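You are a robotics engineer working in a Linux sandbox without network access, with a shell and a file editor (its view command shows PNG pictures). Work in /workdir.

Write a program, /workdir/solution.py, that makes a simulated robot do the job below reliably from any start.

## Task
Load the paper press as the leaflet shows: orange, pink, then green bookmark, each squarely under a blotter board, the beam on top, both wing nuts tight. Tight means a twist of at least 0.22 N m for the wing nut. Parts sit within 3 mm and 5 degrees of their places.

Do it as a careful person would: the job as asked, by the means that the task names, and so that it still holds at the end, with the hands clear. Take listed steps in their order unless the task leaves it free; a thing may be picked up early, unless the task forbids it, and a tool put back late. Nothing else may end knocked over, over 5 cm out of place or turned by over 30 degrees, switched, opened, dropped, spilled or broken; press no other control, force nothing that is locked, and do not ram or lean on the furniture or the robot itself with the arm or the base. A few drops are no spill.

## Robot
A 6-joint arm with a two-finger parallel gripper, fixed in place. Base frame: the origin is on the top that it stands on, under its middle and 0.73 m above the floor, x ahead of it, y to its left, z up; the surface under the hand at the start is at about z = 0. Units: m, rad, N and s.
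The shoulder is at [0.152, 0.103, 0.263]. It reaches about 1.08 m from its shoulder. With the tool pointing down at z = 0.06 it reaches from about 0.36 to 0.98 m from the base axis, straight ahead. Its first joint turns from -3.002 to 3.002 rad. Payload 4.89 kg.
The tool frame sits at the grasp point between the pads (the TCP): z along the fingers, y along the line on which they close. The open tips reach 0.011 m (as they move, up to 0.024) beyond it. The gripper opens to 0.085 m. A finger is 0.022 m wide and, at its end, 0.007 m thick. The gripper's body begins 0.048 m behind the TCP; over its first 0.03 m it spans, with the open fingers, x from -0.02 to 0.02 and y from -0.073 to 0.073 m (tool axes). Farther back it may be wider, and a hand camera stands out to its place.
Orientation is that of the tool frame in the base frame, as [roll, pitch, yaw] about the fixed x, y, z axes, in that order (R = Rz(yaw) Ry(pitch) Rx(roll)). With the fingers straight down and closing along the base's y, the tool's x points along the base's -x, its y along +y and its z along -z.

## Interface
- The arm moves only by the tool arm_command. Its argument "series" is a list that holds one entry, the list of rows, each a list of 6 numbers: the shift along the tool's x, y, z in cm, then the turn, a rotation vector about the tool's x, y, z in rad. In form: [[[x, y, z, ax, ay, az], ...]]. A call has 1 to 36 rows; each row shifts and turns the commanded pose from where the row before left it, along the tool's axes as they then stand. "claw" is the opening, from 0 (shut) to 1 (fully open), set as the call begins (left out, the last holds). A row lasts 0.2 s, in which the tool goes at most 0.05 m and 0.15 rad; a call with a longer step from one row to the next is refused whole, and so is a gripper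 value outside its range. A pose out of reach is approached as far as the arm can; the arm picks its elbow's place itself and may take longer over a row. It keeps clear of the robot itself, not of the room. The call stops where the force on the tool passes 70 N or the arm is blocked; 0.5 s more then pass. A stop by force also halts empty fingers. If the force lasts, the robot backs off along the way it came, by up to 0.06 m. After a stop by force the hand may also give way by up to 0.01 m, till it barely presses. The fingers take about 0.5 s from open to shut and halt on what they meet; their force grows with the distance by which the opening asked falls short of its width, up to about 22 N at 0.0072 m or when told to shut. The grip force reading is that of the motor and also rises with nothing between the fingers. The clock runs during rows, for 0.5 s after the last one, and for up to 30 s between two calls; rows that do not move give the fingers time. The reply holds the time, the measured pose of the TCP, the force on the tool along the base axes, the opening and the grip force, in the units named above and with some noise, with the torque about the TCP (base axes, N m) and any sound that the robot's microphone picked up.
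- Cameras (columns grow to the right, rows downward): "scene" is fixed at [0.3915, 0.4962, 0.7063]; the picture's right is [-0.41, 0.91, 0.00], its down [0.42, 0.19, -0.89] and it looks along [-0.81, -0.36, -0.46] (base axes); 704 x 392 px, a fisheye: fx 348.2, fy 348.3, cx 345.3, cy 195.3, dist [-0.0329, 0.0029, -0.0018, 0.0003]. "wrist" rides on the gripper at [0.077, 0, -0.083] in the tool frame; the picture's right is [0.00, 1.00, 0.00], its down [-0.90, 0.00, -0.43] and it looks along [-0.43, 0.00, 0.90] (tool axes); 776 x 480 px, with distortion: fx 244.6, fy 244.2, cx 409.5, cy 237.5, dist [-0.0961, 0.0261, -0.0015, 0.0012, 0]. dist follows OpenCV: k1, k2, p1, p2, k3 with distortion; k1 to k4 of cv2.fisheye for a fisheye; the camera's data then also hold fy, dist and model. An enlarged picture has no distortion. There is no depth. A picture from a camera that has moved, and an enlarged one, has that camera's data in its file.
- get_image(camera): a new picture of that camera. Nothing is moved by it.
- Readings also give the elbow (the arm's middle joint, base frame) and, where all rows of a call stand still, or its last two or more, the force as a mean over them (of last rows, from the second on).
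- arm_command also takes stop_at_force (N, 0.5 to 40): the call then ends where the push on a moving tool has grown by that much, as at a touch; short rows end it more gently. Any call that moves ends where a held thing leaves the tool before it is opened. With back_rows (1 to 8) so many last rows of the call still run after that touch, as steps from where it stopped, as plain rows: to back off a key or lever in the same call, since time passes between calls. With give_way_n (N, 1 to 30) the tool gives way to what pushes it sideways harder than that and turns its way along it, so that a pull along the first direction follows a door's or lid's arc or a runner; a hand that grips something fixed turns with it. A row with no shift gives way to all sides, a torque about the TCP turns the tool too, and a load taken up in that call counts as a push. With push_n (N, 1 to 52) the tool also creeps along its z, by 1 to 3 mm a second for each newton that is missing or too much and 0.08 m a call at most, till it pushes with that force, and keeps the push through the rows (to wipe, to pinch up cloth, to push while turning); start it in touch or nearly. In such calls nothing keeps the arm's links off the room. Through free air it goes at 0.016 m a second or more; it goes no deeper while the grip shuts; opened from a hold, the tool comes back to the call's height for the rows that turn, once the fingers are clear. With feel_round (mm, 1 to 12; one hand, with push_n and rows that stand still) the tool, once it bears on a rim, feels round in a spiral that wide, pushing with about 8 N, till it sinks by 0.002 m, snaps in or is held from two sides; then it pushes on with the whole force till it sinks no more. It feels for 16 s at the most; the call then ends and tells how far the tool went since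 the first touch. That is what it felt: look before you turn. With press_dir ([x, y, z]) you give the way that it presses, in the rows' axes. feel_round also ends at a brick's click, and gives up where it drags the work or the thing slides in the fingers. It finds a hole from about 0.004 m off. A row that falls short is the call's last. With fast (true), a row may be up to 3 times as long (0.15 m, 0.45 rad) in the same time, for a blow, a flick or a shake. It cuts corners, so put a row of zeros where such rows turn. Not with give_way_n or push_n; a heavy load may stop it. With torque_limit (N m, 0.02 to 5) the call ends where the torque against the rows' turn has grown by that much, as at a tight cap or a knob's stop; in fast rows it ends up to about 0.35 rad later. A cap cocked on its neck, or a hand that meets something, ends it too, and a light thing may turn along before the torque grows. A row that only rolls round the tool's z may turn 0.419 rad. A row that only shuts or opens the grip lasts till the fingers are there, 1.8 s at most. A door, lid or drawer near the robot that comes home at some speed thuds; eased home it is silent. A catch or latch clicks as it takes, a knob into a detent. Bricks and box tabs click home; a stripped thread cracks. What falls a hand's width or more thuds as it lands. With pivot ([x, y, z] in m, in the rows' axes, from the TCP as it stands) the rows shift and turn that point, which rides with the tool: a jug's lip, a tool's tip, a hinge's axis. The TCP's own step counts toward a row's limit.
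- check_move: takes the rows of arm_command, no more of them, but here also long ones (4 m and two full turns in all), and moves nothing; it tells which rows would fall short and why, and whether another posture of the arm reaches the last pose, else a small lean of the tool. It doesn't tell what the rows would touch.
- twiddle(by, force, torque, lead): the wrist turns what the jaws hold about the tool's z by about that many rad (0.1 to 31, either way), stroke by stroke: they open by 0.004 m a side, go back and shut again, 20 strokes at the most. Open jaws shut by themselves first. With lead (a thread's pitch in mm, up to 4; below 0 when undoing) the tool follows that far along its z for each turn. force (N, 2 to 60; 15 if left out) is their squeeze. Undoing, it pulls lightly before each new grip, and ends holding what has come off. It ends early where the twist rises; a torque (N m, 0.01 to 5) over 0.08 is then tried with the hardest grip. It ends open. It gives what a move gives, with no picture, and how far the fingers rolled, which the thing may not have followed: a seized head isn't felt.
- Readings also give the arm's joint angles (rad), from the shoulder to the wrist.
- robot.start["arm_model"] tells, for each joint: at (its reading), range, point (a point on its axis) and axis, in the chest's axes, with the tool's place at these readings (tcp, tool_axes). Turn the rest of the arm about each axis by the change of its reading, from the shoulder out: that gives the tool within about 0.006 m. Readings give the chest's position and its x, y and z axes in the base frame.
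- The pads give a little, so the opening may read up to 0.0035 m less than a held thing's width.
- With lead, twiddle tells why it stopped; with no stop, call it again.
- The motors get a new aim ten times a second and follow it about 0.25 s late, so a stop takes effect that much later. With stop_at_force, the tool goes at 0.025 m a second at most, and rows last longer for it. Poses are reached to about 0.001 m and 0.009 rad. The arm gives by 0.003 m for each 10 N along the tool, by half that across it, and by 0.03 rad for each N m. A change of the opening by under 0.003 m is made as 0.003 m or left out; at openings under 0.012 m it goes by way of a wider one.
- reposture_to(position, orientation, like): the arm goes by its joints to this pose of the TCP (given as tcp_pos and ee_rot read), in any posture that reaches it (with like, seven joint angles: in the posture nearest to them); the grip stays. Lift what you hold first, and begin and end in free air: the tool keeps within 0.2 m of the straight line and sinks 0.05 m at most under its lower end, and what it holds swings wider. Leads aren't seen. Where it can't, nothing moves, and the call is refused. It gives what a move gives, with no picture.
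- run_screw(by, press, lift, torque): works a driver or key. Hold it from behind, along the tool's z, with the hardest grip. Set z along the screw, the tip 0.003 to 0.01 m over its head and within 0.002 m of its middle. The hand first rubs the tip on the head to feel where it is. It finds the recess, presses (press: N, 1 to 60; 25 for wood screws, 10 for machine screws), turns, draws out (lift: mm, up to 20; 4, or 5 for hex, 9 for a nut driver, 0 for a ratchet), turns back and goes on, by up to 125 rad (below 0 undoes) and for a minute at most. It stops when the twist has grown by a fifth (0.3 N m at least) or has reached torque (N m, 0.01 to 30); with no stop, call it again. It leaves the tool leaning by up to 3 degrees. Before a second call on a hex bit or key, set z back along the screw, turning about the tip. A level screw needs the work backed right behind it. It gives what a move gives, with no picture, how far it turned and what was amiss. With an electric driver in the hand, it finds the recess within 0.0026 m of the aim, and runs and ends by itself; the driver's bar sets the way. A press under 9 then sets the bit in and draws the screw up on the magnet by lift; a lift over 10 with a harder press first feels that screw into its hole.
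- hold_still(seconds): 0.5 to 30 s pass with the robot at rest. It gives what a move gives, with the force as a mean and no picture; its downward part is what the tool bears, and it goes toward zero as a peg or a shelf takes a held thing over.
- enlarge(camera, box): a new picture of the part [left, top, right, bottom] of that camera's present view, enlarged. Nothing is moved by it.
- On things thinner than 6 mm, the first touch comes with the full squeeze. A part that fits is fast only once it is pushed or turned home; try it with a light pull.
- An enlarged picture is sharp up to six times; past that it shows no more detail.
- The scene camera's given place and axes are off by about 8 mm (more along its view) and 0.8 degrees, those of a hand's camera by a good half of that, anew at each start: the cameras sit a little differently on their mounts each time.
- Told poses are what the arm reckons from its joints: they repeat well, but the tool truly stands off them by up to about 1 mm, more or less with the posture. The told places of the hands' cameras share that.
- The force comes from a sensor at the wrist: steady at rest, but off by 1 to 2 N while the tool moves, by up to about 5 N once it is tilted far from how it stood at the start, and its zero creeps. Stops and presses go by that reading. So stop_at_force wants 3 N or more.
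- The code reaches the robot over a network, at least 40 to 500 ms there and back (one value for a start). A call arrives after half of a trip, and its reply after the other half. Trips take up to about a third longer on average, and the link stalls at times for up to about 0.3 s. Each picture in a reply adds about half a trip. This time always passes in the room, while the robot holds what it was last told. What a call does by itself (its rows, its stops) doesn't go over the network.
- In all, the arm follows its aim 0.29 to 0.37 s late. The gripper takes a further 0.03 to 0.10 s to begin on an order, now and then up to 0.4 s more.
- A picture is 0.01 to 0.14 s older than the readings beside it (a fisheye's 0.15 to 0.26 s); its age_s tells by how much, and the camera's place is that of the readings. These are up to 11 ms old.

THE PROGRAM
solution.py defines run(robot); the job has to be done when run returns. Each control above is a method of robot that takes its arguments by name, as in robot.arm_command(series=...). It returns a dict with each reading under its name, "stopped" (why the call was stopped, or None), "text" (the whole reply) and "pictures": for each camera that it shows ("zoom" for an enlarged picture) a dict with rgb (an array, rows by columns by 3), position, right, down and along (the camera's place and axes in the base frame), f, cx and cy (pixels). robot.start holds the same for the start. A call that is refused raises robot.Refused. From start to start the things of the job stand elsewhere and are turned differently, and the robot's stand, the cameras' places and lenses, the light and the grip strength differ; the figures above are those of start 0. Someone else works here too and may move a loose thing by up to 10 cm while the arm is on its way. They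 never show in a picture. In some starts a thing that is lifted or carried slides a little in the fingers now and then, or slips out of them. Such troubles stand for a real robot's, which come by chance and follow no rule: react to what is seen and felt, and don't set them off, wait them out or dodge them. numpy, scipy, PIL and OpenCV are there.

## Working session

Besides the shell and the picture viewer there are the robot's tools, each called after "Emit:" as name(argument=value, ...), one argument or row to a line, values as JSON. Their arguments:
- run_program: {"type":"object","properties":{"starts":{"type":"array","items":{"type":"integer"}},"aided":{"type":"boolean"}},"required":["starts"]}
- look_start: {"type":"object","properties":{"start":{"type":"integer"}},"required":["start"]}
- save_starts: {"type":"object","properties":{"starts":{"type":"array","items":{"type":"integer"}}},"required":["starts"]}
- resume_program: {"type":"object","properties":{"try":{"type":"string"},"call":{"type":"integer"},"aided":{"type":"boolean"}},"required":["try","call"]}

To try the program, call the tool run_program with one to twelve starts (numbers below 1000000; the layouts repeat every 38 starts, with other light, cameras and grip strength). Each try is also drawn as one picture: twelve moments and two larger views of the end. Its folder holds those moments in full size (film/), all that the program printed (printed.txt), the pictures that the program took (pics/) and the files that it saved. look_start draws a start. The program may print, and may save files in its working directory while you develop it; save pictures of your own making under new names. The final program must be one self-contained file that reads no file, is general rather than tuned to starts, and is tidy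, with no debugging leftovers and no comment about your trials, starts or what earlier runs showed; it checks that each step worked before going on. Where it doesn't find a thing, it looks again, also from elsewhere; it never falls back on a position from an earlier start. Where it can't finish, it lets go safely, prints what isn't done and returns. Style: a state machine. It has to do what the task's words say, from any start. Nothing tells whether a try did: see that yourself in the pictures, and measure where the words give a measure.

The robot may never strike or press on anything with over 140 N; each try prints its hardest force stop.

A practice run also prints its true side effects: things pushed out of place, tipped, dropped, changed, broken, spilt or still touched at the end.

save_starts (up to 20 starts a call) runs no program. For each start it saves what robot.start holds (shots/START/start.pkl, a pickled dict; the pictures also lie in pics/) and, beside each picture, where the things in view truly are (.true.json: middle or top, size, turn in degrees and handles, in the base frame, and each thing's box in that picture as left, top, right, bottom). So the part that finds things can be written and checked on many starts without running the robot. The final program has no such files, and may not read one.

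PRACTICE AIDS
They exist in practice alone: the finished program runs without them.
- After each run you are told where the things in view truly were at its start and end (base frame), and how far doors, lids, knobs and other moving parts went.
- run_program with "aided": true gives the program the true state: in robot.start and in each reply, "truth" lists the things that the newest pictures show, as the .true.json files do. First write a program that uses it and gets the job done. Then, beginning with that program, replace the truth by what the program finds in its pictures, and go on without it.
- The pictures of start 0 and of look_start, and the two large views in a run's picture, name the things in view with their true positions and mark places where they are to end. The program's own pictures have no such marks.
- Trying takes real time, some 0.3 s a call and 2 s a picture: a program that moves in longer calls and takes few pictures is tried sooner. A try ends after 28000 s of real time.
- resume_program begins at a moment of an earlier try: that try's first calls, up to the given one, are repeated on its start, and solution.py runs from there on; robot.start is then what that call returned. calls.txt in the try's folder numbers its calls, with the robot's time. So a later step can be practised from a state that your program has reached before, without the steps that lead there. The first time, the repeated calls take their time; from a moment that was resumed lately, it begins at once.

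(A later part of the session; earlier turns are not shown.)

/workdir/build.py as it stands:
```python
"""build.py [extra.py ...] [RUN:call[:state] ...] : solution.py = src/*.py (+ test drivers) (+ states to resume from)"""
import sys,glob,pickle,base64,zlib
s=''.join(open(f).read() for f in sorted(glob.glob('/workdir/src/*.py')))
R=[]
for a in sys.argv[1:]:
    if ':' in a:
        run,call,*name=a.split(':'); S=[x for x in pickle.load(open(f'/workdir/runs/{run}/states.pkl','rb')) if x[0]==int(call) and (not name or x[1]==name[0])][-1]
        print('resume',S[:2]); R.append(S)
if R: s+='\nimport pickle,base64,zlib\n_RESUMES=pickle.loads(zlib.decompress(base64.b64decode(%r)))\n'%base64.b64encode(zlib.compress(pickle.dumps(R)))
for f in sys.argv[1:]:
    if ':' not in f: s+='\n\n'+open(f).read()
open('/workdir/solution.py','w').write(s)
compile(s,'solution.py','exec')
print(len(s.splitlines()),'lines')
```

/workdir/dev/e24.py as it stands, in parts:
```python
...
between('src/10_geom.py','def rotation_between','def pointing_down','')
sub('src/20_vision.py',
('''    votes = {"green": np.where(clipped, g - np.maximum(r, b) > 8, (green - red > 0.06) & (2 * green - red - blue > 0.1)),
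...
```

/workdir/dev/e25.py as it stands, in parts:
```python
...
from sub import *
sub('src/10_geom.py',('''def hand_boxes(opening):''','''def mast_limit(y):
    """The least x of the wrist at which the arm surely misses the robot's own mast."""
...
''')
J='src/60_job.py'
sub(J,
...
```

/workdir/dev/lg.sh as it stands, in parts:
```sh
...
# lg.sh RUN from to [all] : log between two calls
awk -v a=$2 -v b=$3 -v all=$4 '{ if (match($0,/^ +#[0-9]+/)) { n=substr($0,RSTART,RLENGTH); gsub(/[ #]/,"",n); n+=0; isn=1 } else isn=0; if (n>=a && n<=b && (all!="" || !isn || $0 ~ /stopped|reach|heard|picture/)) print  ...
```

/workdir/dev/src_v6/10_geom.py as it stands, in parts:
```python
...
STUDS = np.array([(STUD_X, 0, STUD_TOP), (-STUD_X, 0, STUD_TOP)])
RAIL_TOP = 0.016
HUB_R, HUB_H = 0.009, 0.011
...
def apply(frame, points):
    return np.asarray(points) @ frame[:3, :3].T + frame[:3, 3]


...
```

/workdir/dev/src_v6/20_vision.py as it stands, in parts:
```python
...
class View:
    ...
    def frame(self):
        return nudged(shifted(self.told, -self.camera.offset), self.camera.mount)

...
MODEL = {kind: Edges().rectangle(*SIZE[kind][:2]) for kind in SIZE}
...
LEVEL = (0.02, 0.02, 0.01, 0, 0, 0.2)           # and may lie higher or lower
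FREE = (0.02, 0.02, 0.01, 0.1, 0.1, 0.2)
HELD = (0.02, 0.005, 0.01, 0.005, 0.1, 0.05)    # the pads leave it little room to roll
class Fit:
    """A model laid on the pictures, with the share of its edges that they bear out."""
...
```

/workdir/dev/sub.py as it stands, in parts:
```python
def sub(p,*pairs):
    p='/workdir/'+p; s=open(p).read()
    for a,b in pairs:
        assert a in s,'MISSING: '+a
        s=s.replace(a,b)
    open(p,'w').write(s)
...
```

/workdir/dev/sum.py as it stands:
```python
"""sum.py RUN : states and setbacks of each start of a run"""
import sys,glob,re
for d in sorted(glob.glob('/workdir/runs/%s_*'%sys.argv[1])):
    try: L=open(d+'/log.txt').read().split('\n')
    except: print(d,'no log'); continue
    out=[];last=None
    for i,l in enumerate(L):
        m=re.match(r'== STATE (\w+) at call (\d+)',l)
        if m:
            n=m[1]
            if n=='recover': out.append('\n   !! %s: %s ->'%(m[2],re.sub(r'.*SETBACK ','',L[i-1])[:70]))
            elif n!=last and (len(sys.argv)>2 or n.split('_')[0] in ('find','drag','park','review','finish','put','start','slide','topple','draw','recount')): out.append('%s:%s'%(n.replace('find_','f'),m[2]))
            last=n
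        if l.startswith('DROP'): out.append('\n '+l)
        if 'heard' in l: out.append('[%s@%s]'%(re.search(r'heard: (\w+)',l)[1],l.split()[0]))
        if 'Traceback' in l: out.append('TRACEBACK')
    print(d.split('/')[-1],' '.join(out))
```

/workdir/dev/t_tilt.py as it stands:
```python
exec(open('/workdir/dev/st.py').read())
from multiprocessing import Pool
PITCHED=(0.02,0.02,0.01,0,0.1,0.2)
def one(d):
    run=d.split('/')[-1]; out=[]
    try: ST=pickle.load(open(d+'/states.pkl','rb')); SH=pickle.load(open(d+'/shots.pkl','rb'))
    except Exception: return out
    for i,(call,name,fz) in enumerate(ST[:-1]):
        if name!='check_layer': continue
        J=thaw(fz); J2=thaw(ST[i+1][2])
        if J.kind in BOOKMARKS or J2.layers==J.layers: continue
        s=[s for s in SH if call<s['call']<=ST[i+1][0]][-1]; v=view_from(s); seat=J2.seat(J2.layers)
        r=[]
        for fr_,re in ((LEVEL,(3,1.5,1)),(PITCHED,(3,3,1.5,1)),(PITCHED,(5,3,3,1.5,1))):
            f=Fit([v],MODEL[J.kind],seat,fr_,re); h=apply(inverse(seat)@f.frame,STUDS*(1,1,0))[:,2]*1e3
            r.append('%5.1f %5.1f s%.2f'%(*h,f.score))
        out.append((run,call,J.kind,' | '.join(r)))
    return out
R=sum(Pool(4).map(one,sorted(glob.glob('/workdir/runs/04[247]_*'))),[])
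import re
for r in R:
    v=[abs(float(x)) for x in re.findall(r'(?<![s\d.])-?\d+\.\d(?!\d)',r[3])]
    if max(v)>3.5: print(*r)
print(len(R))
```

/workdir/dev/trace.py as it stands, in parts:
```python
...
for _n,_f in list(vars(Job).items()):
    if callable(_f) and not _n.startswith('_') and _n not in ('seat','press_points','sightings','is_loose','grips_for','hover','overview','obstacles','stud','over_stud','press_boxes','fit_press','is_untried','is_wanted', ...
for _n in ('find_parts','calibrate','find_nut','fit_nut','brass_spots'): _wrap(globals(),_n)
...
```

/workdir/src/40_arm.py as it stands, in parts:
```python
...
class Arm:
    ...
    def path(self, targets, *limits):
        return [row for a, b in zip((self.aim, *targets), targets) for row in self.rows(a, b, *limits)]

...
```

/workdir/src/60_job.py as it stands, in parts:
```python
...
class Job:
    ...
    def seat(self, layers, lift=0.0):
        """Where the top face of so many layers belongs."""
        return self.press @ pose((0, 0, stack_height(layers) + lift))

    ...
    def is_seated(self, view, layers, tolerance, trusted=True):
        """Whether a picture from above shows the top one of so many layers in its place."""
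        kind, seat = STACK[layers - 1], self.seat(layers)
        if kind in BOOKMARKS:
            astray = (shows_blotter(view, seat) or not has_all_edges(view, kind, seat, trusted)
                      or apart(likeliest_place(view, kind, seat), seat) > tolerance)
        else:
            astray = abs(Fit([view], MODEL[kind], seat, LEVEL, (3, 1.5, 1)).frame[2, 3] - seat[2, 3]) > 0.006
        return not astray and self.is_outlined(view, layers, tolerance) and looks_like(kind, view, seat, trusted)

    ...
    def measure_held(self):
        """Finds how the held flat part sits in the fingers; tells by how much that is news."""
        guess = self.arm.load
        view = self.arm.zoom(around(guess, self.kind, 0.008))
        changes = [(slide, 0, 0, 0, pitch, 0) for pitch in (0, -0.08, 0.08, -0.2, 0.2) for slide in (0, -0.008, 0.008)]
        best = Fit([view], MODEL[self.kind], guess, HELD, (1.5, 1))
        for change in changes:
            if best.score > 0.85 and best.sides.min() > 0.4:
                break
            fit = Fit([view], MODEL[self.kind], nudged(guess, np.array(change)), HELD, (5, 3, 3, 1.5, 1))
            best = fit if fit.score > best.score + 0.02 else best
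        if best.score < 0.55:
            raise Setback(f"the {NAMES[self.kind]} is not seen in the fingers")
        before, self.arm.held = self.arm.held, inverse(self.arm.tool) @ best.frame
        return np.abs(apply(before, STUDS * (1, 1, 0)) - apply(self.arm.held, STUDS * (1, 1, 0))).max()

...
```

```bash
cd /workdir && python - <<'EOF'
import sys; sys.path.insert(0,'dev')
from sub import *
sub('src/60_job.py',('''            astray = abs(Fit([view], MODEL[kind], seat, LEVEL, (3, 1.5, 1)).frame[2, 3] - seat[2, 3]) > 0.006
''','''            holes = apply(Fit([view], MODEL[kind], seat, PITCHED, (3, 3, 1.5, 1)).frame, HOLES)
            astray = abs(holes[:, 2].max() - seat[2, 3]) > 0.004
'''),('apply(before, STUDS * (1, 1, 0)) - apply(self.arm.held, STUDS * (1, 1, 0))','apply(before, HOLES) - apply(self.arm.held, HOLES)'))
sub('src/10_geom.py',('''RAIL_TOP = 0.016''','''HOLES = STUDS * (1, 1, 0)
RAIL_TOP = 0.016'''))
sub('src/20_vision.py',('''FREE = (0.02''','''PITCHED = (0.02, 0.02, 0.01, 0, 0.1, 0.2)       # and with one end up
FREE = (0.02'''))
EOF
cat >> dev/t_tilt.py <<'EOF'
m=np.array([max(map(float,r[3].split('|')[1].split()[:2])) for r in R]); print(np.sort(m))
EOF
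python dev/t_tilt.py | tail -8; python dev/t_reg.py 1 '042_*' '044_*' '047_*' '038_*' '036_*' '035_*' 2>&1 | cut -c1-150
```

```text
047_start179 266 beam  -0.3  -0.3 s0.60 |  -1.8   8.6 s0.80 |  -1.9  10.8 s0.86
047_start185 289 beam   3.9   3.9 s0.69 |   6.6   0.9 s0.93 |   6.6   0.9 s0.93
135
[-0.8 -0.7 -0.6 -0.6 -0.6 -0.5 -0.5 -0.5 -0.5 -0.5 -0.5 -0.4 -0.4 -0.4 -0.3 -0.3 -0.3 -0.3 -0.3 -0.3 -0.3 -0.3 -0.3 -0.3 -0.2 -0.2 -0.2 -0.2 -0.2 -0.2 -0.2 -0.2 -0.2
 -0.2 -0.2 -0.2 -0.1 -0.1 -0.1 -0.1 -0.1 -0.1 -0.1 -0.1 -0.1 -0.1 -0.1 -0.1 -0.1 -0.1 -0.1 -0.1 -0.1 -0.1 -0.1 -0.1 -0.1 -0.1  0.   0.   0.   0.   0.   0.   0.   0.
  0.   0.   0.   0.   0.   0.   0.   0.   0.   0.   0.   0.   0.1  0.1  0.1  0.1  0.1  0.1  0.1  0.1  0.1  0.1  0.1  0.1  0.1  0.1  0.1  0.1  0.1  0.2  0.2  0.2  0.2
  0.2  0.2  0.2  0.2  0.2  0.2  0.2  0.2  0.2  0.2  0.2  0.2  0.3  0.3  0.3  0.3  0.3  0.3  0.3  0.3  0.4  0.4  0.4  0.4  0.4  0.4  0.4  0.5  0.5  0.6  0.8  0.8  1.5
  6.6  7.3  8.6]
809
check_layer 042_start42 282 beam True True [ 0. -1.  0. -0.] 0.96 0.53
check_layer 042_start75 400 beam True True [0.  0.  0.  0.7] 0.95 0.56
carry_part 042_start49 279 green True False [ 0.  0.  0. -0.] 1 0.02
carry_part 042_start73 216 pink False True [-0.9 21.1  3.   0.4] 1 0.63
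check_layer 044_start123 229 pink False True [-4.3 12.6  7.   2.2] 0.17 0.75
check_layer 044_start39 193 pink True True [-1.  -0.   0.   0.5] 0.94 0.52
check_layer 044_start64 271 beam True True [0.  0.  0.  0.2] 0.57 0.59
check_layer 047_start155 257 beam True True [0.  0.  0.  0.3] 0.93 0.46
check_layer 047_start176 340 beam False False [-0.1 -1.   0.  11.7] 0.93 0.57
check_layer 047_start179 266 beam False False [ 0.   0.   0.  11.4] 0.82 0.57
check_layer 047_start185 289 beam False False [ 0.  -1.   0.  11.2] 0.79 0.45
carry_part 047_start179 169 pink True True [0.  0.  0.  0.4] 1 0.54
carry_part 047_start179 222 green True True [0.  0.  0.  0.4] 1 0.54
check_layer 036_start11 255 pink True False [ 2.   1.  -1.   0.5] 0.94 0.92
check_layer 036_start15 379 board True True [ 0.  -1.   0.   0.4] 0.68 0.88
check_layer 036_start2 55 orange True False [0.  2.  0.  0.2] 0.89 0.94
check_layer 036_start20 127 board True True [-1.  -1.   0.   0.1] 0.97 0.52
check_layer 036_start20 188 board True False [-1.  -1.   0.   0.1] 0.97 0.4
carry_part 036_start15 204 pink False True [ 6.  17.   2.   0.4] 1 0.61
carry_part 036_start15 252 pink False True [ 6.  18.   1.   0.4] 1 0.55
carry_part 036_start16 60 orange False True [ 2.  11.  -1.   0.4] 1 0.62
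carry_part 036_start16 84 orange False True [ 2.  11.  -1.   0.4] 1 0.64
carry_part 036_start20 149 orange True False [1.  0.  0.  0.1] 1 0.36
carry_part 036_start20 172 orange True False [1.  0.  0.  0.1] 1 0.36
carry_part 036_start20 208 orange True False [1.  0.  0.  0.1] 1 0.34
carry_part 036_start26 197 pink False True [ 1.6 12.1 -2.   0.3] 1 0.63
carry_part 036_start4 309 pink True True [ 0.  -1.   0.   0.2] 1 0.49
carry_part 036_start8 103 orange False True [-0.5 13.  -1.   0.1] 1 0.65
carry_part 036_start8 136 orange False True [-0.5 13.  -1.   0.1] 1 0.67
carry_part 036_start8 467 board True True [ 0.  -1.   0.   0.1] 1 0.51
carry_part 036_start9 226 pink False True [ 4.  11.   6.   0.3] 1 0.5
```

```bash
cd /workdir && sed -i "s/'in_lane','seated_tool')/'in_lane','seated_tool','takes_two')/" dev/trace.py && python build.py dev/trace.py
```

```text
2112 lines
```

Emit:
run_program(
  starts=[229,232,235,238,241,244,247,250,253,256,259,262],
  aided=true,
)

```text
start 229: the program ran to its end; ended at 1025 s after 527 calls; force stops 0; side effects: none; picture: runs/058_start229/film.png
truly, at the start (base frame, m): press base middle [0.242, -0.544, 0.046], turned -92.0 degrees; orange bookmark middle [0.317, -0.272, 0.017], turned -94.0 degrees; blotter board middle [0.228, -0.818, 0.02], turned -87.0 degrees; pink bookmark middle [0.399, -0.277, 0.017], turned -94.0 degrees; blotter board middle [0.31, -0.814, 0.02], turned -87.0 degrees; green bookmark middle [0.235, -0.266, 0.017], turned -94.0 degrees; blotter board middle [0.392, -0.81, 0.02], turned -87.0 degrees; press beam middle [0.415, -0.53, 0.017], turned -90.0 degrees; wing nut middle [0.145, -0.603, 0.009], turned -23.0 degrees; wing nut middle [0.117, -0.386, 0.009],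 turned -23.0 degrees
truly, at the end (base frame, m): press base middle [0.241, -0.542, 0.046], turned -92.0 degrees; blotter board middle [0.241, -0.542, 0.035], turned -92.0 degrees; blotter board middle [0.24, -0.542, 0.045], turned -92.0 degrees; blotter board middle [0.241, -0.542, 0.055], turned -92.0 degrees; press beam middle [0.242, -0.543, 0.068], turned -92.0 degrees; wing nut middle [0.244, -0.445, 0.088], turned 153.0 degrees; wing nut middle [0.237, -0.639, 0.088], turned 87.0 degrees; beam rest middle [0.385, -0.53, 0.008], turned -90.0 degrees; bookmark rest middle [0.317, -0.272, 0.008], turned -94.0 degrees; blotter rest middle [0.31, -0.814, 0.008], turned -87.0 degrees; press leaflet middle [0.556, -0.534, 0.133], turned -89.0 degrees
The press is loaded and both wing nuts are tight.

start 232: the program ran to its end; ended at 928 s after 521 calls; force stops 0; side effects: none; picture: runs/058_start232/film.png
truly, at the start (base frame, m): press base middle [0.241, -0.599, 0.046], turned -90.0 degrees; orange bookmark middle [0.302, -0.33, 0.017], turned -103.0 degrees; blotter board middle [0.214, -0.861, 0.02], turned -95.0 degrees; pink bookmark middle [0.381, -0.349, 0.017], turned -103.0 degrees; blotter board middle [0.295, -0.869, 0.02], turned -95.0 degrees; green bookmark middle [0.222, -0.311, 0.017], turned -103.0 degrees; blotter board middle [0.377, -0.877, 0.02], turned -95.0 degrees; press beam middle [0.415, -0.58, 0.017], turned -90.0 degrees; wing nut middle [0.314, -0.588, 0.009], turned 103.0 degrees; wing nut middle [0.151, -0.653, 0.009], turned -65.0 degrees; bookmark rest middle [0.302, -0.33, 0.008], turned -103.0 degrees; beam rest middle [0.385, -0.58, 0.008], turned -90.0 degrees
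truly, at the end (base frame, m): press base middle [0.241, -0.598, 0.046], turned -90.0 degrees; blotter board middle [0.24, -0.599, 0.035], turned -90.0 degrees; blotter board middle [0.24, -0.598, 0.045], turned -91.0 degrees; blotter board middle [0.241, -0.599, 0.055], turned -90.0 degrees; press beam middle [0.241, -0.598, 0.068], turned -90.0 degrees; wing nut middle [0.24, -0.695, 0.088], turned 92.0 degrees; wing nut middle [0.241, -0.501, 0.088], turned 119.0 degrees; beam rest middle [0.385, -0.58, 0.008], turned -90.0 degrees; blotter rest middle [0.295, -0.869, 0.008], turned -95.0 degrees; bookmark rest middle [0.302, -0.33, 0.008], turned -103.0 degrees; press leaflet middle [0.571, -0.58, 0.133], turned -91.0 degrees
Setback: the held part slipped out of the fingers
The press is loaded and both wing nuts are tight.

start 235: the program ran to its end; ended at 879 s after 513 calls; force stops 0; side effects: none; picture: runs/058_start235/film.png
truly, at the start (base frame, m): press base middle [0.245, -0.53, 0.046], turned -90.0 degrees; orange bookmark middle [0.319, -0.274, 0.017], turned -90.0 degrees; blotter board middle [0.237, -0.819, 0.02], turned -94.0 degrees; pink bookmark middle [0.401, -0.274, 0.017], turned -90.0 degrees; blotter board middle [0.319, -0.824, 0.02], turned -94.0 degrees; green bookmark middle [0.237, -0.274, 0.017], turned -90.0 degrees; blotter board middle [0.401, -0.83, 0.02], turned -94.0 degrees; press beam middle [0.415, -0.53, 0.017], turned -90.0 degrees; wing nut middle [0.118, -0.581, 0.009], turned 132.0 degrees; wing nut middle [0.038, -0.641, 0.009], turned 144.0 degrees
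truly, at the end (base frame, m): press base middle [0.245, -0.529, 0.046], turned -90.0 degrees; blotter board middle [0.246, -0.529, 0.035], turned -90.0 degrees; blotter board middle [0.245, -0.529, 0.045], turned -90.0 degrees; blotter board middle [0.246, -0.529, 0.055], turned -90.0 degrees; press beam middle [0.246, -0.529, 0.068], turned -90.0 degrees; wing nut middle [0.245, -0.626, 0.088], turned 92.0 degrees; wing nut middle [0.245, -0.432, 0.088], turned 153.0 degrees; beam rest middle [0.385, -0.53, 0.008], turned -90.0 degrees; bookmark rest middle [0.319, -0.274, 0.008], turned -90.0 degrees; press leaflet middle [0.562, -0.53, 0.133], turned -89.0 degrees; blotter rest middle [0.319, -0.824, 0.008], turned -94.0 degrees
The press is loaded and both wing nuts are tight.

start 238: the program ran to its end; ended at 881 s after 512 calls; force stops 0; side effects: none; picture: runs/058_start238/film.png
truly, at the start (base frame, m): press base middle [0.245, -0.53, 0.046], turned -90.0 degrees; orange bookmark middle [0.315, -0.277, 0.017], turned -88.0 degrees; blotter board middle [0.208, -0.797, 0.02], turned -101.0 degrees; pink bookmark middle [0.397, -0.274, 0.017], turned -88.0 degrees; blotter board middle [0.288, -0.813, 0.02], turned -101.0 degrees; green bookmark middle [0.233, -0.28, 0.017], turned -88.0 degrees; blotter board middle [0.368, -0.829, 0.02], turned -101.0 degrees; press beam middle [0.415, -0.53, 0.017], turned -90.0 degrees; wing nut middle [0.36, -0.385, 0.009], turned 4.0 degrees; wing nut middle [0.332, -0.633, 0.017], turned 14.0 degrees; press leaflet middle [0.557, -0.526, 0.133], turned -90.0 degrees; bookmark rest middle [0.315, -0.277, 0.008], turned -88.0 degrees; beam rest middle [0.385, -0.53, 0.008],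 turned -90.0 degrees
truly, at the end (base frame, m): press base middle [0.244, -0.529, 0.046], turned -90.0 degrees; blotter board middle [0.245, -0.529, 0.035], turned -90.0 degrees; blotter board middle [0.245, -0.529, 0.045], turned -90.0 degrees; blotter board middle [0.245, -0.529, 0.055], turned -90.0 degrees; press beam middle [0.245, -0.529, 0.068], turned -90.0 degrees; wing nut middle [0.244, -0.432, 0.088], turned 150.0 degrees; wing nut middle [0.244, -0.626, 0.088], turned 98.0 degrees; beam rest middle [0.385, -0.53, 0.008], turned -90.0 degrees; bookmark rest middle [0.315, -0.277, 0.008], turned -88.0 degrees; blotter rest middle [0.288, -0.813, 0.008], turned -101.0 degrees; press leaflet middle [0.557, -0.526, 0.133], turned -90.0 degrees
The press is loaded and both wing nuts are tight.

start 241: the program ran to its end; ended at 1109 s after 588 calls; force stops 0; side effects: none; picture: runs/058_start241/film.png
truly, at the start (base frame, m): press base middle [0.249, -0.483, 0.046], turned -91.0 degrees; orange bookmark middle [0.302, -0.22, 0.017], turned -85.0 degrees; blotter board middle [0.239, -0.741, 0.02], turned -89.0 degrees; pink bookmark middle [0.383, -0.213, 0.017], turned -85.0 degrees; blotter board middle [0.321, -0.739, 0.02], turned -89.0 degrees; green bookmark middle [0.22, -0.227, 0.017], turned -85.0 degrees; blotter board middle [0.403, -0.737, 0.02], turned -89.0 degrees; press beam middle [0.416, -0.467, 0.017], turned -92.0 degrees; wing nut middle [0.355, -0.464, 0.017], turned -107.0 degrees; wing nut middle [0.347, -0.541, 0.017], turned 91.0 degrees
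truly, at the end (base frame, m): press base middle [0.249, -0.482, 0.046], turned -91.0 degrees; blotter board middle [0.249, -0.482, 0.035], turned -91.0 degrees; blotter board middle [0.249, -0.483, 0.045], turned -91.0 degrees; blotter board middle [0.249, -0.482, 0.055], turned -91.0 degrees; press beam middle [0.25, -0.483, 0.068], turned -91.0 degrees; wing nut middle [0.25, -0.385, 0.088], turned 153.0 degrees; wing nut middle [0.247, -0.579, 0.088], turned 92.0 degrees; beam rest middle [0.386, -0.466, 0.008], turned -92.0 degrees; bookmark rest middle [0.302, -0.22, 0.008], turned -85.0 degrees; blotter rest middle [0.321, -0.739, 0.008], turned -89.0 degrees; press leaflet middle [0.566, -0.497, 0.133], turned -92.0 degrees
Setback: the held part slipped out of the fingers
Setback: the held part slipped out of the fingers
Setback: the held part slipped out of the fingers
Setback: the held part slipped out of the fingers
The press is loaded and both wing nuts are tight.

start 244: the program ran to its end; ended at 1011 s after 552 calls; force stops 0; side effects: none; picture: runs/058_start244/film.png
truly, at the start (base frame, m): press base middle [0.245, -0.43, 0.046], turned -90.0 degrees; orange bookmark middle [0.322, -0.186, 0.017], turned -88.0 degrees; blotter board middle [0.234, -0.731, 0.02], turned -91.0 degrees; pink bookmark middle [0.404, -0.183, 0.017], turned -88.0 degrees; blotter board middle [0.316, -0.732, 0.02], turned -91.0 degrees; green bookmark middle [0.24, -0.189, 0.017], turned -88.0 degrees; blotter board middle [0.398, -0.733, 0.02], turned -91.0 degrees; press beam middle [0.416, -0.446, 0.017], turned -95.0 degrees; wing nut middle [0.139, -0.496, 0.009], turned -105.0 degrees; wing nut middle [0.147, -0.394, 0.009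], turned -32.0 degrees; press leaflet middle [0.569, -0.423, 0.133], turned -90.0 degrees; beam rest middle [0.386, -0.443, 0.008], turned -95.0 degrees; bookmark rest middle [0.322, -0.186, 0.008], turned -88.0 degrees; blotter rest middle [0.316, -0.732, 0.008], turned -91.0 degrees
truly, at the end (base frame, m): press base middle [0.245, -0.429, 0.046], turned -90.0 degrees; blotter board middle [0.245, -0.429, 0.035], turned -90.0 degrees; blotter board middle [0.246, -0.43, 0.045], turned -90.0 degrees; blotter board middle [0.245, -0.429, 0.055], turned -90.0 degrees; press beam middle [0.246, -0.43, 0.068], turned -90.0 degrees; wing nut middle [0.245, -0.526, 0.088], turned 92.0 degrees; wing nut middle [0.245, -0.332, 0.088], turned 153.0 degrees; beam rest middle [0.389, -0.444, 0.008], turned -95.0 degrees; bookmark rest middle [0.322, -0.186, 0.008], turned -88.0 degrees; press leaflet middle [0.569, -0.423, 0.133], turned -90.0 degrees; blotter rest middle [0.316, -0.732, 0.008], turned -91.0 degrees
Setback: the fingers did not get the beam
Setback: the fingers did not get the beam
The press is loaded and both wing nuts are tight.

start 247: the program ran to its end; ended at 925 s after 502 calls; force stops 0; side effects: none; picture: runs/058_start247/film.png
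truly, at the start (base frame, m): press base middle [0.245, -0.53, 0.046], turned -90.0 degrees; orange bookmark middle [0.297, -0.274, 0.017], turned -99.0 degrees; blotter board middle [0.233, -0.825, 0.02], turned -93.0 degrees; pink bookmark middle [0.378, -0.287, 0.017], turned -99.0 degrees; blotter board middle [0.315, -0.829, 0.02], turned -93.0 degrees; green bookmark middle [0.216, -0.261, 0.017], turned -99.0 degrees; blotter board middle [0.397, -0.833, 0.02], turned -93.0 degrees; press beam middle [0.415, -0.53, 0.017], turned -90.0 degrees; wing nut middle [0.34, -0.396, 0.011], turned -19.0 degrees; wing nut middle [0.358, -0.557, 0.017], turned 69.0 degrees; press leaflet middle [0.563, -0.547, 0.133], turned -89.0 degrees; beam rest middle [0.385, -0.53, 0.008], turned -90.0 degrees; bookmark rest middle [0.297, -0.274, 0.008], turned -99.0 degrees
truly, at the end (base frame, m): press base middle [0.244, -0.528, 0.046], turned -90.0 degrees; blotter board middle [0.245, -0.527, 0.035], turned -90.0 degrees; blotter board middle [0.245, -0.527, 0.045], turned -90.0 degrees; blotter board middle [0.245, -0.527, 0.055], turned -90.0 degrees; press beam middle [0.244, -0.527, 0.068], turned -90.0 degrees; wing nut middle [0.244, -0.431, 0.088], turned 131.0 degrees; wing nut middle [0.244, -0.625, 0.088], turned 92.0 degrees; beam rest middle [0.385, -0.53, 0.008], turned -90.0 degrees; bookmark rest middle [0.297, -0.274, 0.008], turned -99.0 degrees; press leaflet middle [0.563, -0.547, 0.133], turned -89.0 degrees; blotter rest middle [0.315, -0.829, 0.008], turned -93.0 degrees
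The press is loaded and both wing nuts are tight.

start 250: the program ran to its end; ended at 1253 s after 569 calls; force stops 0; side effects: none; picture: runs/058_start250/film.png
truly, at the start (base frame, m): press base middle [0.245, -0.48, 0.046], turned -90.0 degrees; orange bookmark middle [0.297, -0.221, 0.017], turned -97.0 degrees; blotter board middle [0.242, -0.771, 0.02], turned -87.0 degrees; pink bookmark middle [0.379, -0.231, 0.017], turned -97.0 degrees; blotter board middle [0.324, -0.766, 0.02], turned -87.0 degrees; green bookmark middle [0.216, -0.212, 0.017], turned -97.0 degrees; blotter board middle [0.405, -0.761, 0.02], turned -87.0 degrees; press beam middle [0.415, -0.48, 0.017], turned -90.0 degrees; wing nut middle [0.335, -0.368, 0.017], turned 121.0 degrees; wing nut middle [0.005, -0.611, 0.009], turned -46.0 degrees
truly, at the end (base frame, m): press base middle [0.245, -0.478, 0.046], turned -90.0 degrees; blotter board middle [0.246, -0.478, 0.035], turned -90.0 degrees; blotter board middle [0.246, -0.478, 0.045], turned -90.0 degrees; blotter board middle [0.246, -0.479, 0.055], turned -90.0 degrees; press beam middle [0.246, -0.479, 0.068], turned -90.0 degrees; wing nut middle [0.245, -0.575, 0.088], turned 93.0 degrees; wing nut middle [0.245, -0.381, 0.088], turned 154.0 degrees; beam rest middle [0.385, -0.48, 0.008], turned -90.0 degrees; bookmark rest middle [0.297, -0.221, 0.008], turned -97.0 degrees; blotter rest middle [0.324, -0.766, 0.008], turned -87.0 degrees; press leaflet middle [0.572, -0.453, 0.133], turned -90.0 degrees
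Setback: the held part slipped out of the fingers
The press is loaded and both wing nuts are tight.

start 253: the program ran to its end; ended at 880 s after 524 calls; force stops 0; side effects: none; picture: runs/058_start253/film.png
truly, at the start (base frame, m): press base middle [0.25, -0.553, 0.046], turned -95.0 degrees; orange bookmark middle [0.298, -0.286, 0.017], turned -88.0 degrees; blotter board middle [0.208, -0.815, 0.02], turned -91.0 degrees; pink bookmark middle [0.38, -0.283, 0.017], turned -88.0 degrees; blotter board middle [0.29, -0.817, 0.02], turned -91.0 degrees; green bookmark middle [0.216, -0.289, 0.017], turned -88.0 degrees; blotter board middle [0.372, -0.819, 0.02], turned -91.0 degrees; press beam middle [0.415, -0.53, 0.017], turned -90.0 degrees; wing nut middle [0.367, -0.4, 0.009], turned 86.0 degrees; wing nut middle [0.337, -0.488, 0.017], turned 72.0 degrees
truly, at the end (base frame, m): press base middle [0.249, -0.552, 0.046], turned -94.0 degrees; blotter board middle [0.249, -0.553, 0.035], turned -95.0 degrees; blotter board middle [0.25, -0.552, 0.045], turned -95.0 degrees; blotter board middle [0.25, -0.552, 0.055], turned -94.0 degrees; press beam middle [0.25, -0.552, 0.068], turned -94.0 degrees; wing nut middle [0.257, -0.455, 0.088], turned 145.0 degrees; wing nut middle [0.242, -0.649, 0.088], turned -92.0 degrees; beam rest middle [0.386, -0.533, 0.008], turned -90.0 degrees; bookmark rest middle [0.298, -0.286, 0.008], turned -88.0 degrees; blotter rest middle [0.29, -0.817, 0.008], turned -91.0 degrees; press leaflet middle [0.556, -0.536, 0.133], turned -90.0 degrees
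Setback: the held part slipped out of the fingers
The press is loaded and both wing nuts are tight.

start 256: the program ran to its end; ended at 859 s after 505 calls; force stops 0; side effects: none; picture: runs/058_start256/film.png
truly, at the start (base frame, m): press base middle [0.245, -0.58, 0.046], turned -90.0 degrees; orange bookmark middle [0.317, -0.32, 0.017], turned -98.0 degrees; blotter board middle [0.234, -0.861, 0.02], turned -83.0 degrees; pink bookmark middle [0.398, -0.331, 0.017], turned -98.0 degrees; blotter board middle [0.315, -0.851, 0.02], turned -83.0 degrees; green bookmark middle [0.235, -0.309, 0.017], turned -98.0 degrees; blotter board middle [0.396, -0.841, 0.02], turned -83.0 degrees; press beam middle [0.415, -0.58, 0.017], turned -90.0 degrees; wing nut middle [0.144, -0.535, 0.009], turned -141.0 degrees; wing nut middle [0.313, -0.676, 0.008], turned -120.0 degrees; beam rest middle [0.385, -0.58, 0.008], turned -90.0 degrees
truly, at the end (base frame, m): press base middle [0.245, -0.579, 0.046], turned -90.0 degrees; blotter board middle [0.245, -0.579, 0.056], turned -90.0 degrees; blotter board middle [0.244, -0.58, 0.046], turned -90.0 degrees; blotter board middle [0.245, -0.58, 0.036], turned -90.0 degrees; press beam middle [0.245, -0.58, 0.069], turned -90.0 degrees; wing nut middle [0.245, -0.676, 0.089], turned -67.0 degrees; wing nut middle [0.245, -0.482, 0.089], turned -66.0 degrees; beam rest middle [0.385, -0.58, 0.008], turned -90.0 degrees; bookmark rest middle [0.317, -0.32, 0.008], turned -98.0 degrees; blotter rest middle [0.315, -0.851, 0.008], turned -83.0 degrees; press leaflet middle [0.57, -0.588, 0.133], turned -91.0 degrees
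The press is loaded and both wing nuts are tight.

start 259: the program ran to its end; ended at 848 s after 497 calls; force stops 0; side effects: none; picture: runs/058_start259/film.png
truly, at the start (base frame, m): press base middle [0.24, -0.482, 0.046], turned -93.0 degrees; orange bookmark middle [0.32, -0.232, 0.017], turned -91.0 degrees; blotter board middle [0.222, -0.791, 0.02], turned -82.0 degrees; pink bookmark middle [0.402, -0.234, 0.017], turned -91.0 degrees; blotter board middle [0.303, -0.779, 0.02], turned -82.0 degrees; green bookmark middle [0.239, -0.23, 0.017], turned -91.0 degrees; blotter board middle [0.384, -0.768, 0.02], turned -82.0 degrees; press beam middle [0.415, -0.48, 0.017], turned -90.0 degrees; wing nut middle [0.329, -0.622, 0.009], turned 167.0 degrees; wing nut middle [0.346, -0.377, 0.017], turned -165.0 degrees; beam rest middle [0.385, -0.48, 0.008], turned -90.0 degrees; blotter rest middle [0.303, -0.779, 0.008], turned -82.0 degrees; press leaflet middle [0.571, -0.477, 0.133], turned -89.0 degrees
truly, at the end (base frame, m): press base middle [0.24, -0.481, 0.046], turned -93.0 degrees; blotter board middle [0.241, -0.482, 0.035], turned -93.0 degrees; blotter board middle [0.24, -0.481, 0.045], turned -93.0 degrees; blotter board middle [0.24, -0.481, 0.055], turned -93.0 degrees; press beam middle [0.241, -0.481, 0.068], turned -93.0 degrees; wing nut middle [0.245, -0.385, 0.088], turned 130.0 degrees; wing nut middle [0.235, -0.578, 0.088], turned 89.0 degrees; beam rest middle [0.385, -0.48, 0.008], turned -90.0 degrees; bookmark rest middle [0.321, -0.232, 0.008], turned -91.0 degrees; blotter rest middle [0.303, -0.779, 0.008], turned -82.0 degrees; press leaflet middle [0.571, -0.477, 0.133], turned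 -89.0 degrees
The press is loaded and both wing nuts are tight.

start 262: the program ran to its end; ended at 1047 s after 595 calls; force stops 0; side effects: none; picture: runs/058_start262/film.png
truly, at the start (base frame, m): press base middle [0.245, -0.48, 0.046], turned -90.0 degrees; orange bookmark middle [0.322, -0.229, 0.017], turned -91.0 degrees; blotter board middle [0.248, -0.741, 0.02], turned -88.0 degrees; pink bookmark middle [0.404, -0.231, 0.017], turned -91.0 degrees; blotter board middle [0.33, -0.738, 0.02], turned -88.0 degrees; green bookmark middle [0.24, -0.228, 0.017], turned -91.0 degrees; blotter board middle [0.412, -0.736, 0.02], turned -88.0 degrees; press beam middle [0.415, -0.48, 0.017], turned -90.0 degrees; wing nut middle [0.136, -0.402, 0.009], turned 100.0 degrees; wing nut middle [0.341, -0.504, 0.017], turned -72.0 degrees; press leaflet middle [0.572, -0.463, 0.133], turned -91.0 degrees; beam rest middle [0.385, -0.48, 0.008], turned -90.0 degrees; bookmark rest middle [0.322, -0.229, 0.008], turned -91.0 degrees
truly, at the end (base frame, m): press base middle [0.245, -0.479, 0.046], turned -90.0 degrees; blotter board middle [0.246, -0.479, 0.035], turned -90.0 degrees; blotter board middle [0.246, -0.479, 0.045], turned -90.0 degrees; blotter board middle [0.246, -0.479, 0.055], turned -90.0 degrees; press beam middle [0.246, -0.479, 0.068], turned -90.0 degrees; wing nut middle [0.245, -0.382, 0.088], turned -44.0 degrees; wing nut middle [0.245, -0.576, 0.088], turned 64.0 degrees; beam rest middle [0.385, -0.48, 0.008], turned -90.0 degrees; bookmark rest middle [0.322, -0.229, 0.008], turned -91.0 degrees; blotter rest middle [0.33, -0.738, 0.008], turned -88.0 degrees; press leaflet middle [0.572,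 -0.463, 0.133], turned -91.0 degrees
Setback: the held part slipped out of the fingers
Setback: the held part slipped out of the fingers
Setback: the held part slipped out of the fingers
The press is loaded and both wing nuts are tight.
```

```bash
cd /workdir; python dev/sum.py 058 | cut -c1-600; n=$(grep -n "STATE tighten" runs/058_start256/log.txt | head -1 | cut -d: -f1); sed -n "$((n-40)),\$p" runs/058_start256/log.txt | sed 's/the force on the tool changed by as much as was asked.*/FORCE/; s/; the commanded pose.*//; s/ mean force.*//' | grep -v picture | cut -c1-200
```

```text
058_start229 fpress:0 fnut:26 park_nut:39 fnut:46 park_nut:66 fnut:73 fpart:79 fpart:103 fpart:131 fpart:156 fpart:185 fpart:210 fpart:240 fnut:267 start_nut:280 fnut:356 start_nut:369 finish:526
058_start232 fpress:0 fnut:26 park_nut:39 fnut:46 park_nut:65 fnut:72 fpart:78 fpart:102 fpart:131 
   !! 142: the held part slipped out of the fingers -> fpart:144 fpart:166 fpart:197 fpart:221 fpart:253 fnut:278 start_nut:291 fnut:370 start_nut:383 finish:520
058_start235 fpress:0 fnut:26 park_nut:39 fnut:48 park_nut:67 fnut:75 fpart:81 fpart:108 fpart:132 fpart:157 fpart:186 fpart:211 fpart:241 fnut:270 start_nut:283 fnut:359 start_nut:372 finish:512
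058_start238 fpress:0 fnut:26 park_nut:39 fnut:46 park_nut:65 fnut:72 fpart:78 fpart:102 fpart:129 fpart:154 fpart:188 fpart:213 fpart:242 fnut:272 start_nut:285 fnut:361 start_nut:374 finish:511
058_start241 fpress:0 fnut:26 park_nut:39 fnut:46 park_nut:65 fnut:73 park_nut:87 
   !! 91: the held part slipped out of the fingers -> fnut:93 fpart:99 fpart:128 fpart:153 fpart:178 fpart:208 
   !! 223: the held part slipped out of the fingers -> fpart:225 
   !! 246: the held part slipped out of the fingers -> fpart:250 fpart:277 fnut:305 start_nut:318 [thud@#319] 
   !! 319: the held part slipped out of the fingers -> fnut:337 start_nut:357 fnut:436 start_nut:449 finish:587
058_start244 fpress:0 fnut:26 park_nut:39 fnut:46 park_nut:65 fnut:72 fpart:78 fpart:107 fpart:133 fpart:159 fpart:191 fpart:218 fpart:248 
   !! 257: the fingers did not get the beam -> fpart:259 
   !! 271: the fingers did not get the beam -> fpart:273 fnut:310 start_nut:323 fnut:401 start_nut:414 finish:551
058_start247 fpress:0 fnut:26 park_nut:45 fnut:53 park_nut:67 fnut:74 fpart:80 fpart:104 fpart:128 fpart:153 fpart:182 fpart:207 fpart:237 fnut:262 start_nut:275 fnut:352 start_nut:365 finish:501
058_start250 fpress:0 fnut:26 park_nut:39 fnut:46 park_nut:66 fnut:73 fpart:79 fpart:104 fpart:131 
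   !! 144: the held part slipped out of the fingers -> fpart:146 drag_part:150 fpart:159 fpart:181 fpart:212 fpart:247 fpart:276 fnut:332 start_nut:345 fnut:420 start_nut:433 finish:568
058_start253 fpress:0 fnut:26 park_nut:39 fnut:47 park_nut:62 fnut:69 park_nut:89 
   !! 93: the held part slipped out of the fingers -> fnut:95 fpart:101 fpart:128 fpart:152 fpart:175 fpart:205 fpart:230 fpart:262 fnut:286 start_nut:300 fnut:375 start_nut:388 finish:523
058_start256 fpress:0 fnut:26 park_nut:39 fnut:46 park_nut:60 fnut:67 park_nut:86 fnut:94 fpart:100 fpart:124 fpart:149 fpart:171 fpart:195 fpart:217 fpart:246 fnut:277 start_nut:290 fnut:367 start_nut:380 finish:504
058_start259 fpress:0 fnut:26 park_nut:39 fnut:46 park_nut:65 fnut:72 fpart:78 fpart:103 fpart:128 fpart:150 fpart:179 fpart:203 fpart:232 fnut:257 start_nut:270 fnut:346 start_nut:359 finish:496
058_start262 fpress:0 fnut:26 park_nut:39 
   !! 42: the held part slipped out of the fingers -> fnut:44 park_nut:65 fnut:72 park_nut:91 fnut:98 fpart:104 
   !! 119: the held part slipped out of the fingers -> fpart:121 drag_part:132 fpart:138 fpart:168 fpart:194 fpart:219 fpart:250 fpart:272 
   !! 290: the held part slipped out of the fingers -> fpart:292 fpart:321 fnut:354 start_nut:368 fnut:444 start_nut:457 finish:594
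  < turn_nut False (-97.0 0.0 48.7|0.0 0.0 146.6) (0.0s)
  < screw_down screw_down  (0.0s)
== STATE screw_down at call 435
> screw_down
> reach_round 1 1
      #436 t723.5 (244.6 -676.0 109.2|-0.2 0.2 -33.1) w52.4 g0.0 F[ 0.2 -0.2 -0.5] Tz-0.010 q6 2.22
      #437 t726.1 (244.8 -675.9 109.1|-0.1 0.3 147.1) w52.4 g0.1 F[ 0.5 -1.2 -0.8] Tz-0.020 q6 -0.92 
      #438 t727.3 (243.6 -675.9 108.5|-0.1 0.3 147.0) w52.4 g0.0 F[-0.1 -0.6 -0.3] Tz-0.020 q6 -0.92 
  < reach_round None  (0.0s)
      #439 t728.9 (243.9 -675.7 108.8|-0.3 -0.1 147.0) w40.8 g39.6 F[ 0.1 -0.8 -0.6] Tz-0.010 q6 -0.92
> turn_nut 1 3.1416 0.3000
      #440 t732.0 (244.9 -676.5 108.0|-0.0 -0.1 -33.3) w40.8 g40.0 F[ 4.  -2.  -0.3] Tz0.020 q6 2.23 
  < turn_nut False (-97.0 0.0 48.1|0.0 0.0 -33.8) (0.0s)
  < screw_down check_nuts  (0.0s)
== STATE check_nuts at call 440
> check_nuts
> leave_nut
      #441 t734.1 (245.0 -676.5 108.0|-0.0 -0.1 -33.4) w55.8 g0.2 F[ 0.  -1.  -0.4] Tz-0.010 q6 2.23
      #442 t735.5 (243.8 -676.2 149.0|-0.0 -0.1 -33.4) w55.8 g0.1 F[ 0.5 -0.5 -1.2] Tz-0.020 q6 2.23 
  < leave_nut None  (0.0s)
> nut_on_stud 0
      #443 t739.6 (283.8 -542.4 217.4|-0.2 0.1 90.2) w85.3 g0.1 F[ 0.  -0.9 -0.6] Tz-0.020 q6 0.16 
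      #445 t741.3 (203.5 -541.8 218.0|0.1 -0.2 90.1) w85.3 g0.1 F[ 0.2 -0.8 -0.2] Tz0.000 q6 0.02 
      #447 t743.1 (244.7 -452.4 218.7|0.2 -0.1 90.1) w85.3 g0.1 F[ 0.3 -1.1 -0.5] Tz-0.020 q6 0.11 
  < nut_on_stud (97.0 0.0 48.0|0.0 0.0 147.1)  (1.6s)
> nut_on_stud 1
      #449 t747.1 (285.1 -735.4 218.2|0.3 -0.2 90.1) w85.3 g0.0 F[ 0.3 -1.2 -0.4] Tz-0.010 q6 0.12 
      #451 t748.7 (204.9 -736.1 218.3|0.1 -0.2 90.1) w85.3 g0.1 F[ 0.6 -0.9 -0.8] Tz-0.010 q6 0.01 
      #453 t750.5 (244.8 -646.1 218.4|0.0 0.0 90.1) w85.3 g0.1 F[ 0.2 -0.8 -0.8] Tz-0.020 q6 0.07 
  < nut_on_stud (-97.0 0.0 48.7|0.0 0.0 145.4)  (1.8s)
      #455 t753.7 (244.4 -596.9 164.5|0.0 0.0 90.1) w70.4 g0.0 F[ 0.5 -1.  -0.3] Tz-0.010 q6 0.08 
  < check_press View (244.1 -579.3 29.6|0.0 0.0 90.0) (0.1s)
  < check_nuts choose  (3.4s)
== STATE tighten at call 456
> tighten
> reach_round 1 0
      #457 t755.5 (244.4 -596.9 164.5|0.1 -0.1 90.1) w52.4 g0.0 F[ 0.6 -1.1 -0.3] Tz-0.020 q6 0.08
      #458 t760.5 (244.4 -675.8 142.2|0.1 0.0 -124.7) w52.4 g0.2 F[ 0.2 -0.9 -0.6] Tz-0.010 q6 -2.46 
      #459 t761.7 (244.6 -677.1 125.3|0.0 -0.0 -124.8) w52.4 g0.0 F[ 0.2 -1.  -0.2] Tz0.000 q6 -2.46 
      #460 t763.7 (244.4 -676.7 107.8|0.0 -0.0 -124.8) w52.4 g0.0 F[ 0.3 -0.7 -0.1] Tz0.000 q6 -2.46 
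  < reach_round None  (0.0s)
      #461 t765.2 (244.4 -676.7 107.8|-0.0 0.0 -124.3) w24.5 g0.0 F[ 1.1 -0.7  0. ] Tz0.000 q6 -2.47
> turn_nut 1 3.8616 0.0600 0.7200
      #462 t773.2 (244.0 -676.0 107.4|0.1 -0.1 113.3) w24.8 g0.6 F[ 0.1 -0.9 -0.1] Tz0.060 q6 -0.33 
      #463 t777.1 (244.3 -675.8 107.3|0.1 0.0 81.2) w24.8 g0.0 F[-0.1 -1.  -0.6] Tz0.010 q6 0.23 stopped in row 11: the torque grew by the amount asked
  < turn_nut True (-97.0 0.0 47.6|0.0 0.0 32.1) (0.0s)
  < tighten tighten  (0.1s)
== STATE tighten at call 463
> tighten
> reach_round 0 0
      #464 t778.7 (244.3 -675.9 107.3|0.1 0.0 81.3) w52.4 g0.1 F[ 0.  -0.8 -0.3] Tz-0.010 q6 0.23
      #465 t783.9 (244.1 -481.9 142.9|-0.1 -0.1 -122.9) w52.4 g0.1 F[ 0.2 -1.3 -1. ] Tz-0.020 q6 -2.46 
      #466 t785.0 (244.1 -482.4 126.0|0.0 -0.0 -122.9) w52.4 g0.0 F[ 0.2 -1.4 -0.1] Tz0.010 q6 -2.46 
      #467 t787.0 (244.3 -482.9 107.1|0.0 -0.0 -122.9) w52.4 g0.2 F[ 0.  -0.8 -0.5] Tz-0.010 q6 -2.46 
  < reach_round None  (0.0s)
      #468 t788.6 (244.3 -482.9 107.1|0.0 -0.0 -122.9) w24.5 g0.0 F[-0.1 -0.9 -0.6] Tz-0.010 q6 -2.46
> turn_nut 0 3.8616 0.0600 0.7200
      #469 t796.6 (244.0 -482.0 106.8|0.0 0.0 114.9) w25.2 g1.2 F[ 0.6 -1.4 -2.7] Tz0.080 q6 -0.33 
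      #470 t801.1 (244.3 -482.1 106.9|0.1 -0.1 75.1) w25.2 g3.1 F[ 0.8 -0.8 -0.5] Tz0.110 q6 0.36 stopped in row 13: the torque grew by the amount asked
  < turn_nut True (97.0 0.0 47.6|0.0 0.0 26.5) (0.0s)
  < tighten tighten  (0.0s)
== STATE tighten at call 470
> tighten
> reach_round 1 0
      #471 t802.6 (244.3 -482.1 106.9|0.1 -0.1 75.1) w52.0 g0.0 F[ 0.1 -0.8 -0.3] Tz-0.020 q6 0.36
      #472 t805.0 (244.2 -675.9 141.9|0.3 -0.0 122.1) w52.0 g0.1 F[ 0.  -0.8 -0.2] Tz-0.010 q6 -0.48 
      #473 t806.2 (244.4 -676.2 125.5|-0.2 0.2 122.0) w52.0 g0.2 F[ 0.  -0.7 -0.3] Tz0.000 q6 -0.48 
      #474 t808.2 (244.2 -676.2 107.8|-0.2 0.2 122.0) w52.0 g0.0 F[-0.1 -0.7 -0.2] Tz0.010 q6 -0.48 
  < reach_round None  (0.0s)
      #475 t809.8 (244.2 -676.2 107.8|-0.2 0.2 122.0) w24.1 g0.2 F[ 0.4 -0.7 -0.8] Tz0.000 q6 -0.48
> turn_nut 1 3.8616 0.0600 0.7200
      #476 t813.7 (244.5 -676.2 107.7|-0.2 0.0 73.1) w24.8 g2.6 F[-0.2 -0.9  0. ] Tz0.090 q6 0.37 stopped in row 16: the torque grew by the amount asked
  < turn_nut True (-97.0 0.0 47.6|0.0 0.0 24.5) (0.0s)
  < tighten tighten  (0.0s)
== STATE tighten at call 476
> tighten
> reach_round 0 0
      #477 t815.3 (244.5 -676.2 107.7|-0.2 0.0 73.0) w51.7 g0.1 F[-0.2 -0.5  0.1] Tz0.000 q6 0.37
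      #478 t817.7 (245.1 -482.6 142.1|0.0 0.3 116.3) w51.7 g0.1 F[ 0.3 -1.1  0. ] Tz-0.010 q6 -0.35 
      #479 t818.9 (244.2 -481.8 125.7|-0.1 -0.4 116.3) w51.7 g0.0 F[ 0.  -0.8 -0.2] Tz0.000 q6 -0.36 
      #480 t820.8 (243.8 -482.6 106.9|-0.1 -0.4 116.3) w51.7 g0.0 F[-0.2 -0.7 -0.7] Tz-0.010 q6 -0.36 
  < reach_round None  (0.0s)
      #481 t822.4 (243.9 -482.5 106.9|0.0 0.3 116.3) w23.5 g0.0 F[-0.2 -0.9 -0.5] Tz-0.010 q6 -0.36
> turn_nut 0 3.8616 0.0600 0.7200
      #482 t826.0 (244.9 -482.8 106.4|0.2 0.1 72.4) w24.8 g3.0 F[ 0.7 -1.7 -0.4] Tz0.070 q6 0.41 stopped in row 15: the torque grew by the amount asked
  < turn_nut True (97.0 0.0 47.6|0.0 0.0 23.8) (0.0s)
  < tighten tighten  (0.0s)
== STATE tighten at call 482
> tighten
> reach_round 1 0
      #483 t827.8 (244.9 -482.8 106.4|0.2 0.1 72.4) w52.4 g0.1 F[-0.1 -0.9 -0.3] Tz-0.020 q6 0.41
      #484 t830.1 (244.0 -675.8 141.9|-0.2 -0.0 114.7) w52.4 g0.1 F[-0.3 -0.6 -0.1] Tz-0.020 q6 -0.36 
      #485 t831.3 (244.6 -676.1 125.2|-0.2 0.0 114.6) w52.4 g0.0 F[ 0.5 -1.2 -0.3] Tz-0.010 q6 -0.36 
      #486 t833.3 (244.3 -676.5 107.0|-0.2 -0.0 114.6) w52.4 g0.0 F[-0.1 -1.  -0.5] Tz-0.010 q6 -0.36 
  < reach_round None  (0.0s)
      #487 t834.9 (243.7 -677.2 107.2|0.2 -0.1 114.6) w24.5 g0.2 F[ 0.1 -0.5 -0.4] Tz-0.010 q6 -0.36
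> turn_nut 1 3.8616 0.0600 0.7200
      #488 t838.5 (244.7 -677.1 106.7|0.1 -0.1 70.4) w25.2 g1.6 F[ 1.2 -1.7 -0.5] Tz0.050 q6 0.42 stopped in row 15: the torque grew by the amount asked
  < turn_nut True (-97.0 0.0 47.6|0.0 0.0 21.5) (0.0s)
  < tighten check_nuts  (0.0s)
== STATE check_nuts at call 488
> check_nuts
> leave_nut
      #489 t840.1 (244.8 -677.3 106.7|0.1 -0.1 70.4) w55.1 g0.2 F[ 0.1 -1.1 -0.1] Tz0.000 q6 0.42
      #490 t841.5 (244.8 -676.9 147.3|0.1 -0.1 70.4) w55.1 g0.1 F[-0.2 -0.6 -1.1] Tz-0.030 q6 0.42 
  < leave_nut None  (0.0s)
> nut_on_stud 0
      #491 t843.2 (283.8 -542.0 218.2|-0.0 0.3 90.1) w85.3 g0.0 F[-0.1 -1.2 -0.8] Tz-0.030 q6 0.16 
      #493 t844.8 (204.0 -542.2 218.1|-0.0 0.2 90.0) w85.3 g0.2 F[ 0.  -1.1 -0.7] Tz-0.020 q6 0.02 
      #495 t846.6 (243.5 -452.3 218.9|0.0 -0.3 90.0) w85.3 g0.0 F[ 0.1 -0.6 -0.3] Tz-0.030 q6 0.10 
  < nut_on_stud (97.0 0.0 48.2|0.0 0.0 24.3)  (1.6s)
> nut_on_stud 1
      #497 t850.7 (284.2 -736.8 218.7|0.1 -0.4 90.0) w85.3 g0.1 F[ 0.4 -0.5 -0.9] Tz-0.010 q6 0.12 
      #499 t852.5 (204.6 -736.5 218.4|-0.0 0.2 90.0) w85.3 g0.1 F[ 0.5 -0.4 -0.4] Tz-0.010 q6 0.01 
      #501 t854.4 (244.6 -646.6 218.7|-0.0 0.2 90.0) w85.3 g0.1 F[ 0.4 -0.3 -0.3] Tz-0.030 q6 0.08 
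  < nut_on_stud (-97.0 0.0 48.3|0.0 0.0 22.6)  (1.2s)
      #503 t857.1 (243.8 -597.8 164.4|-0.1 0.2 90.1) w70.0 g0.0 F[ 0.7 -1.4 -0.1] Tz-0.010 q6 0.08 
  < check_press View (244.2 -579.5 29.6|0.0 0.0 90.0) (0.1s)
  < check_nuts choose  (2.9s)
== STATE finish at call 504
> finish
      #505 t859.0 (194.3 -579.3 249.6|-0.0 0.2 90.0) w70.0 g0.0 F[ 0.4 -0.9 -1. ] Tz-0.030 q6 0.00 
  < finish None  (0.0s)
```

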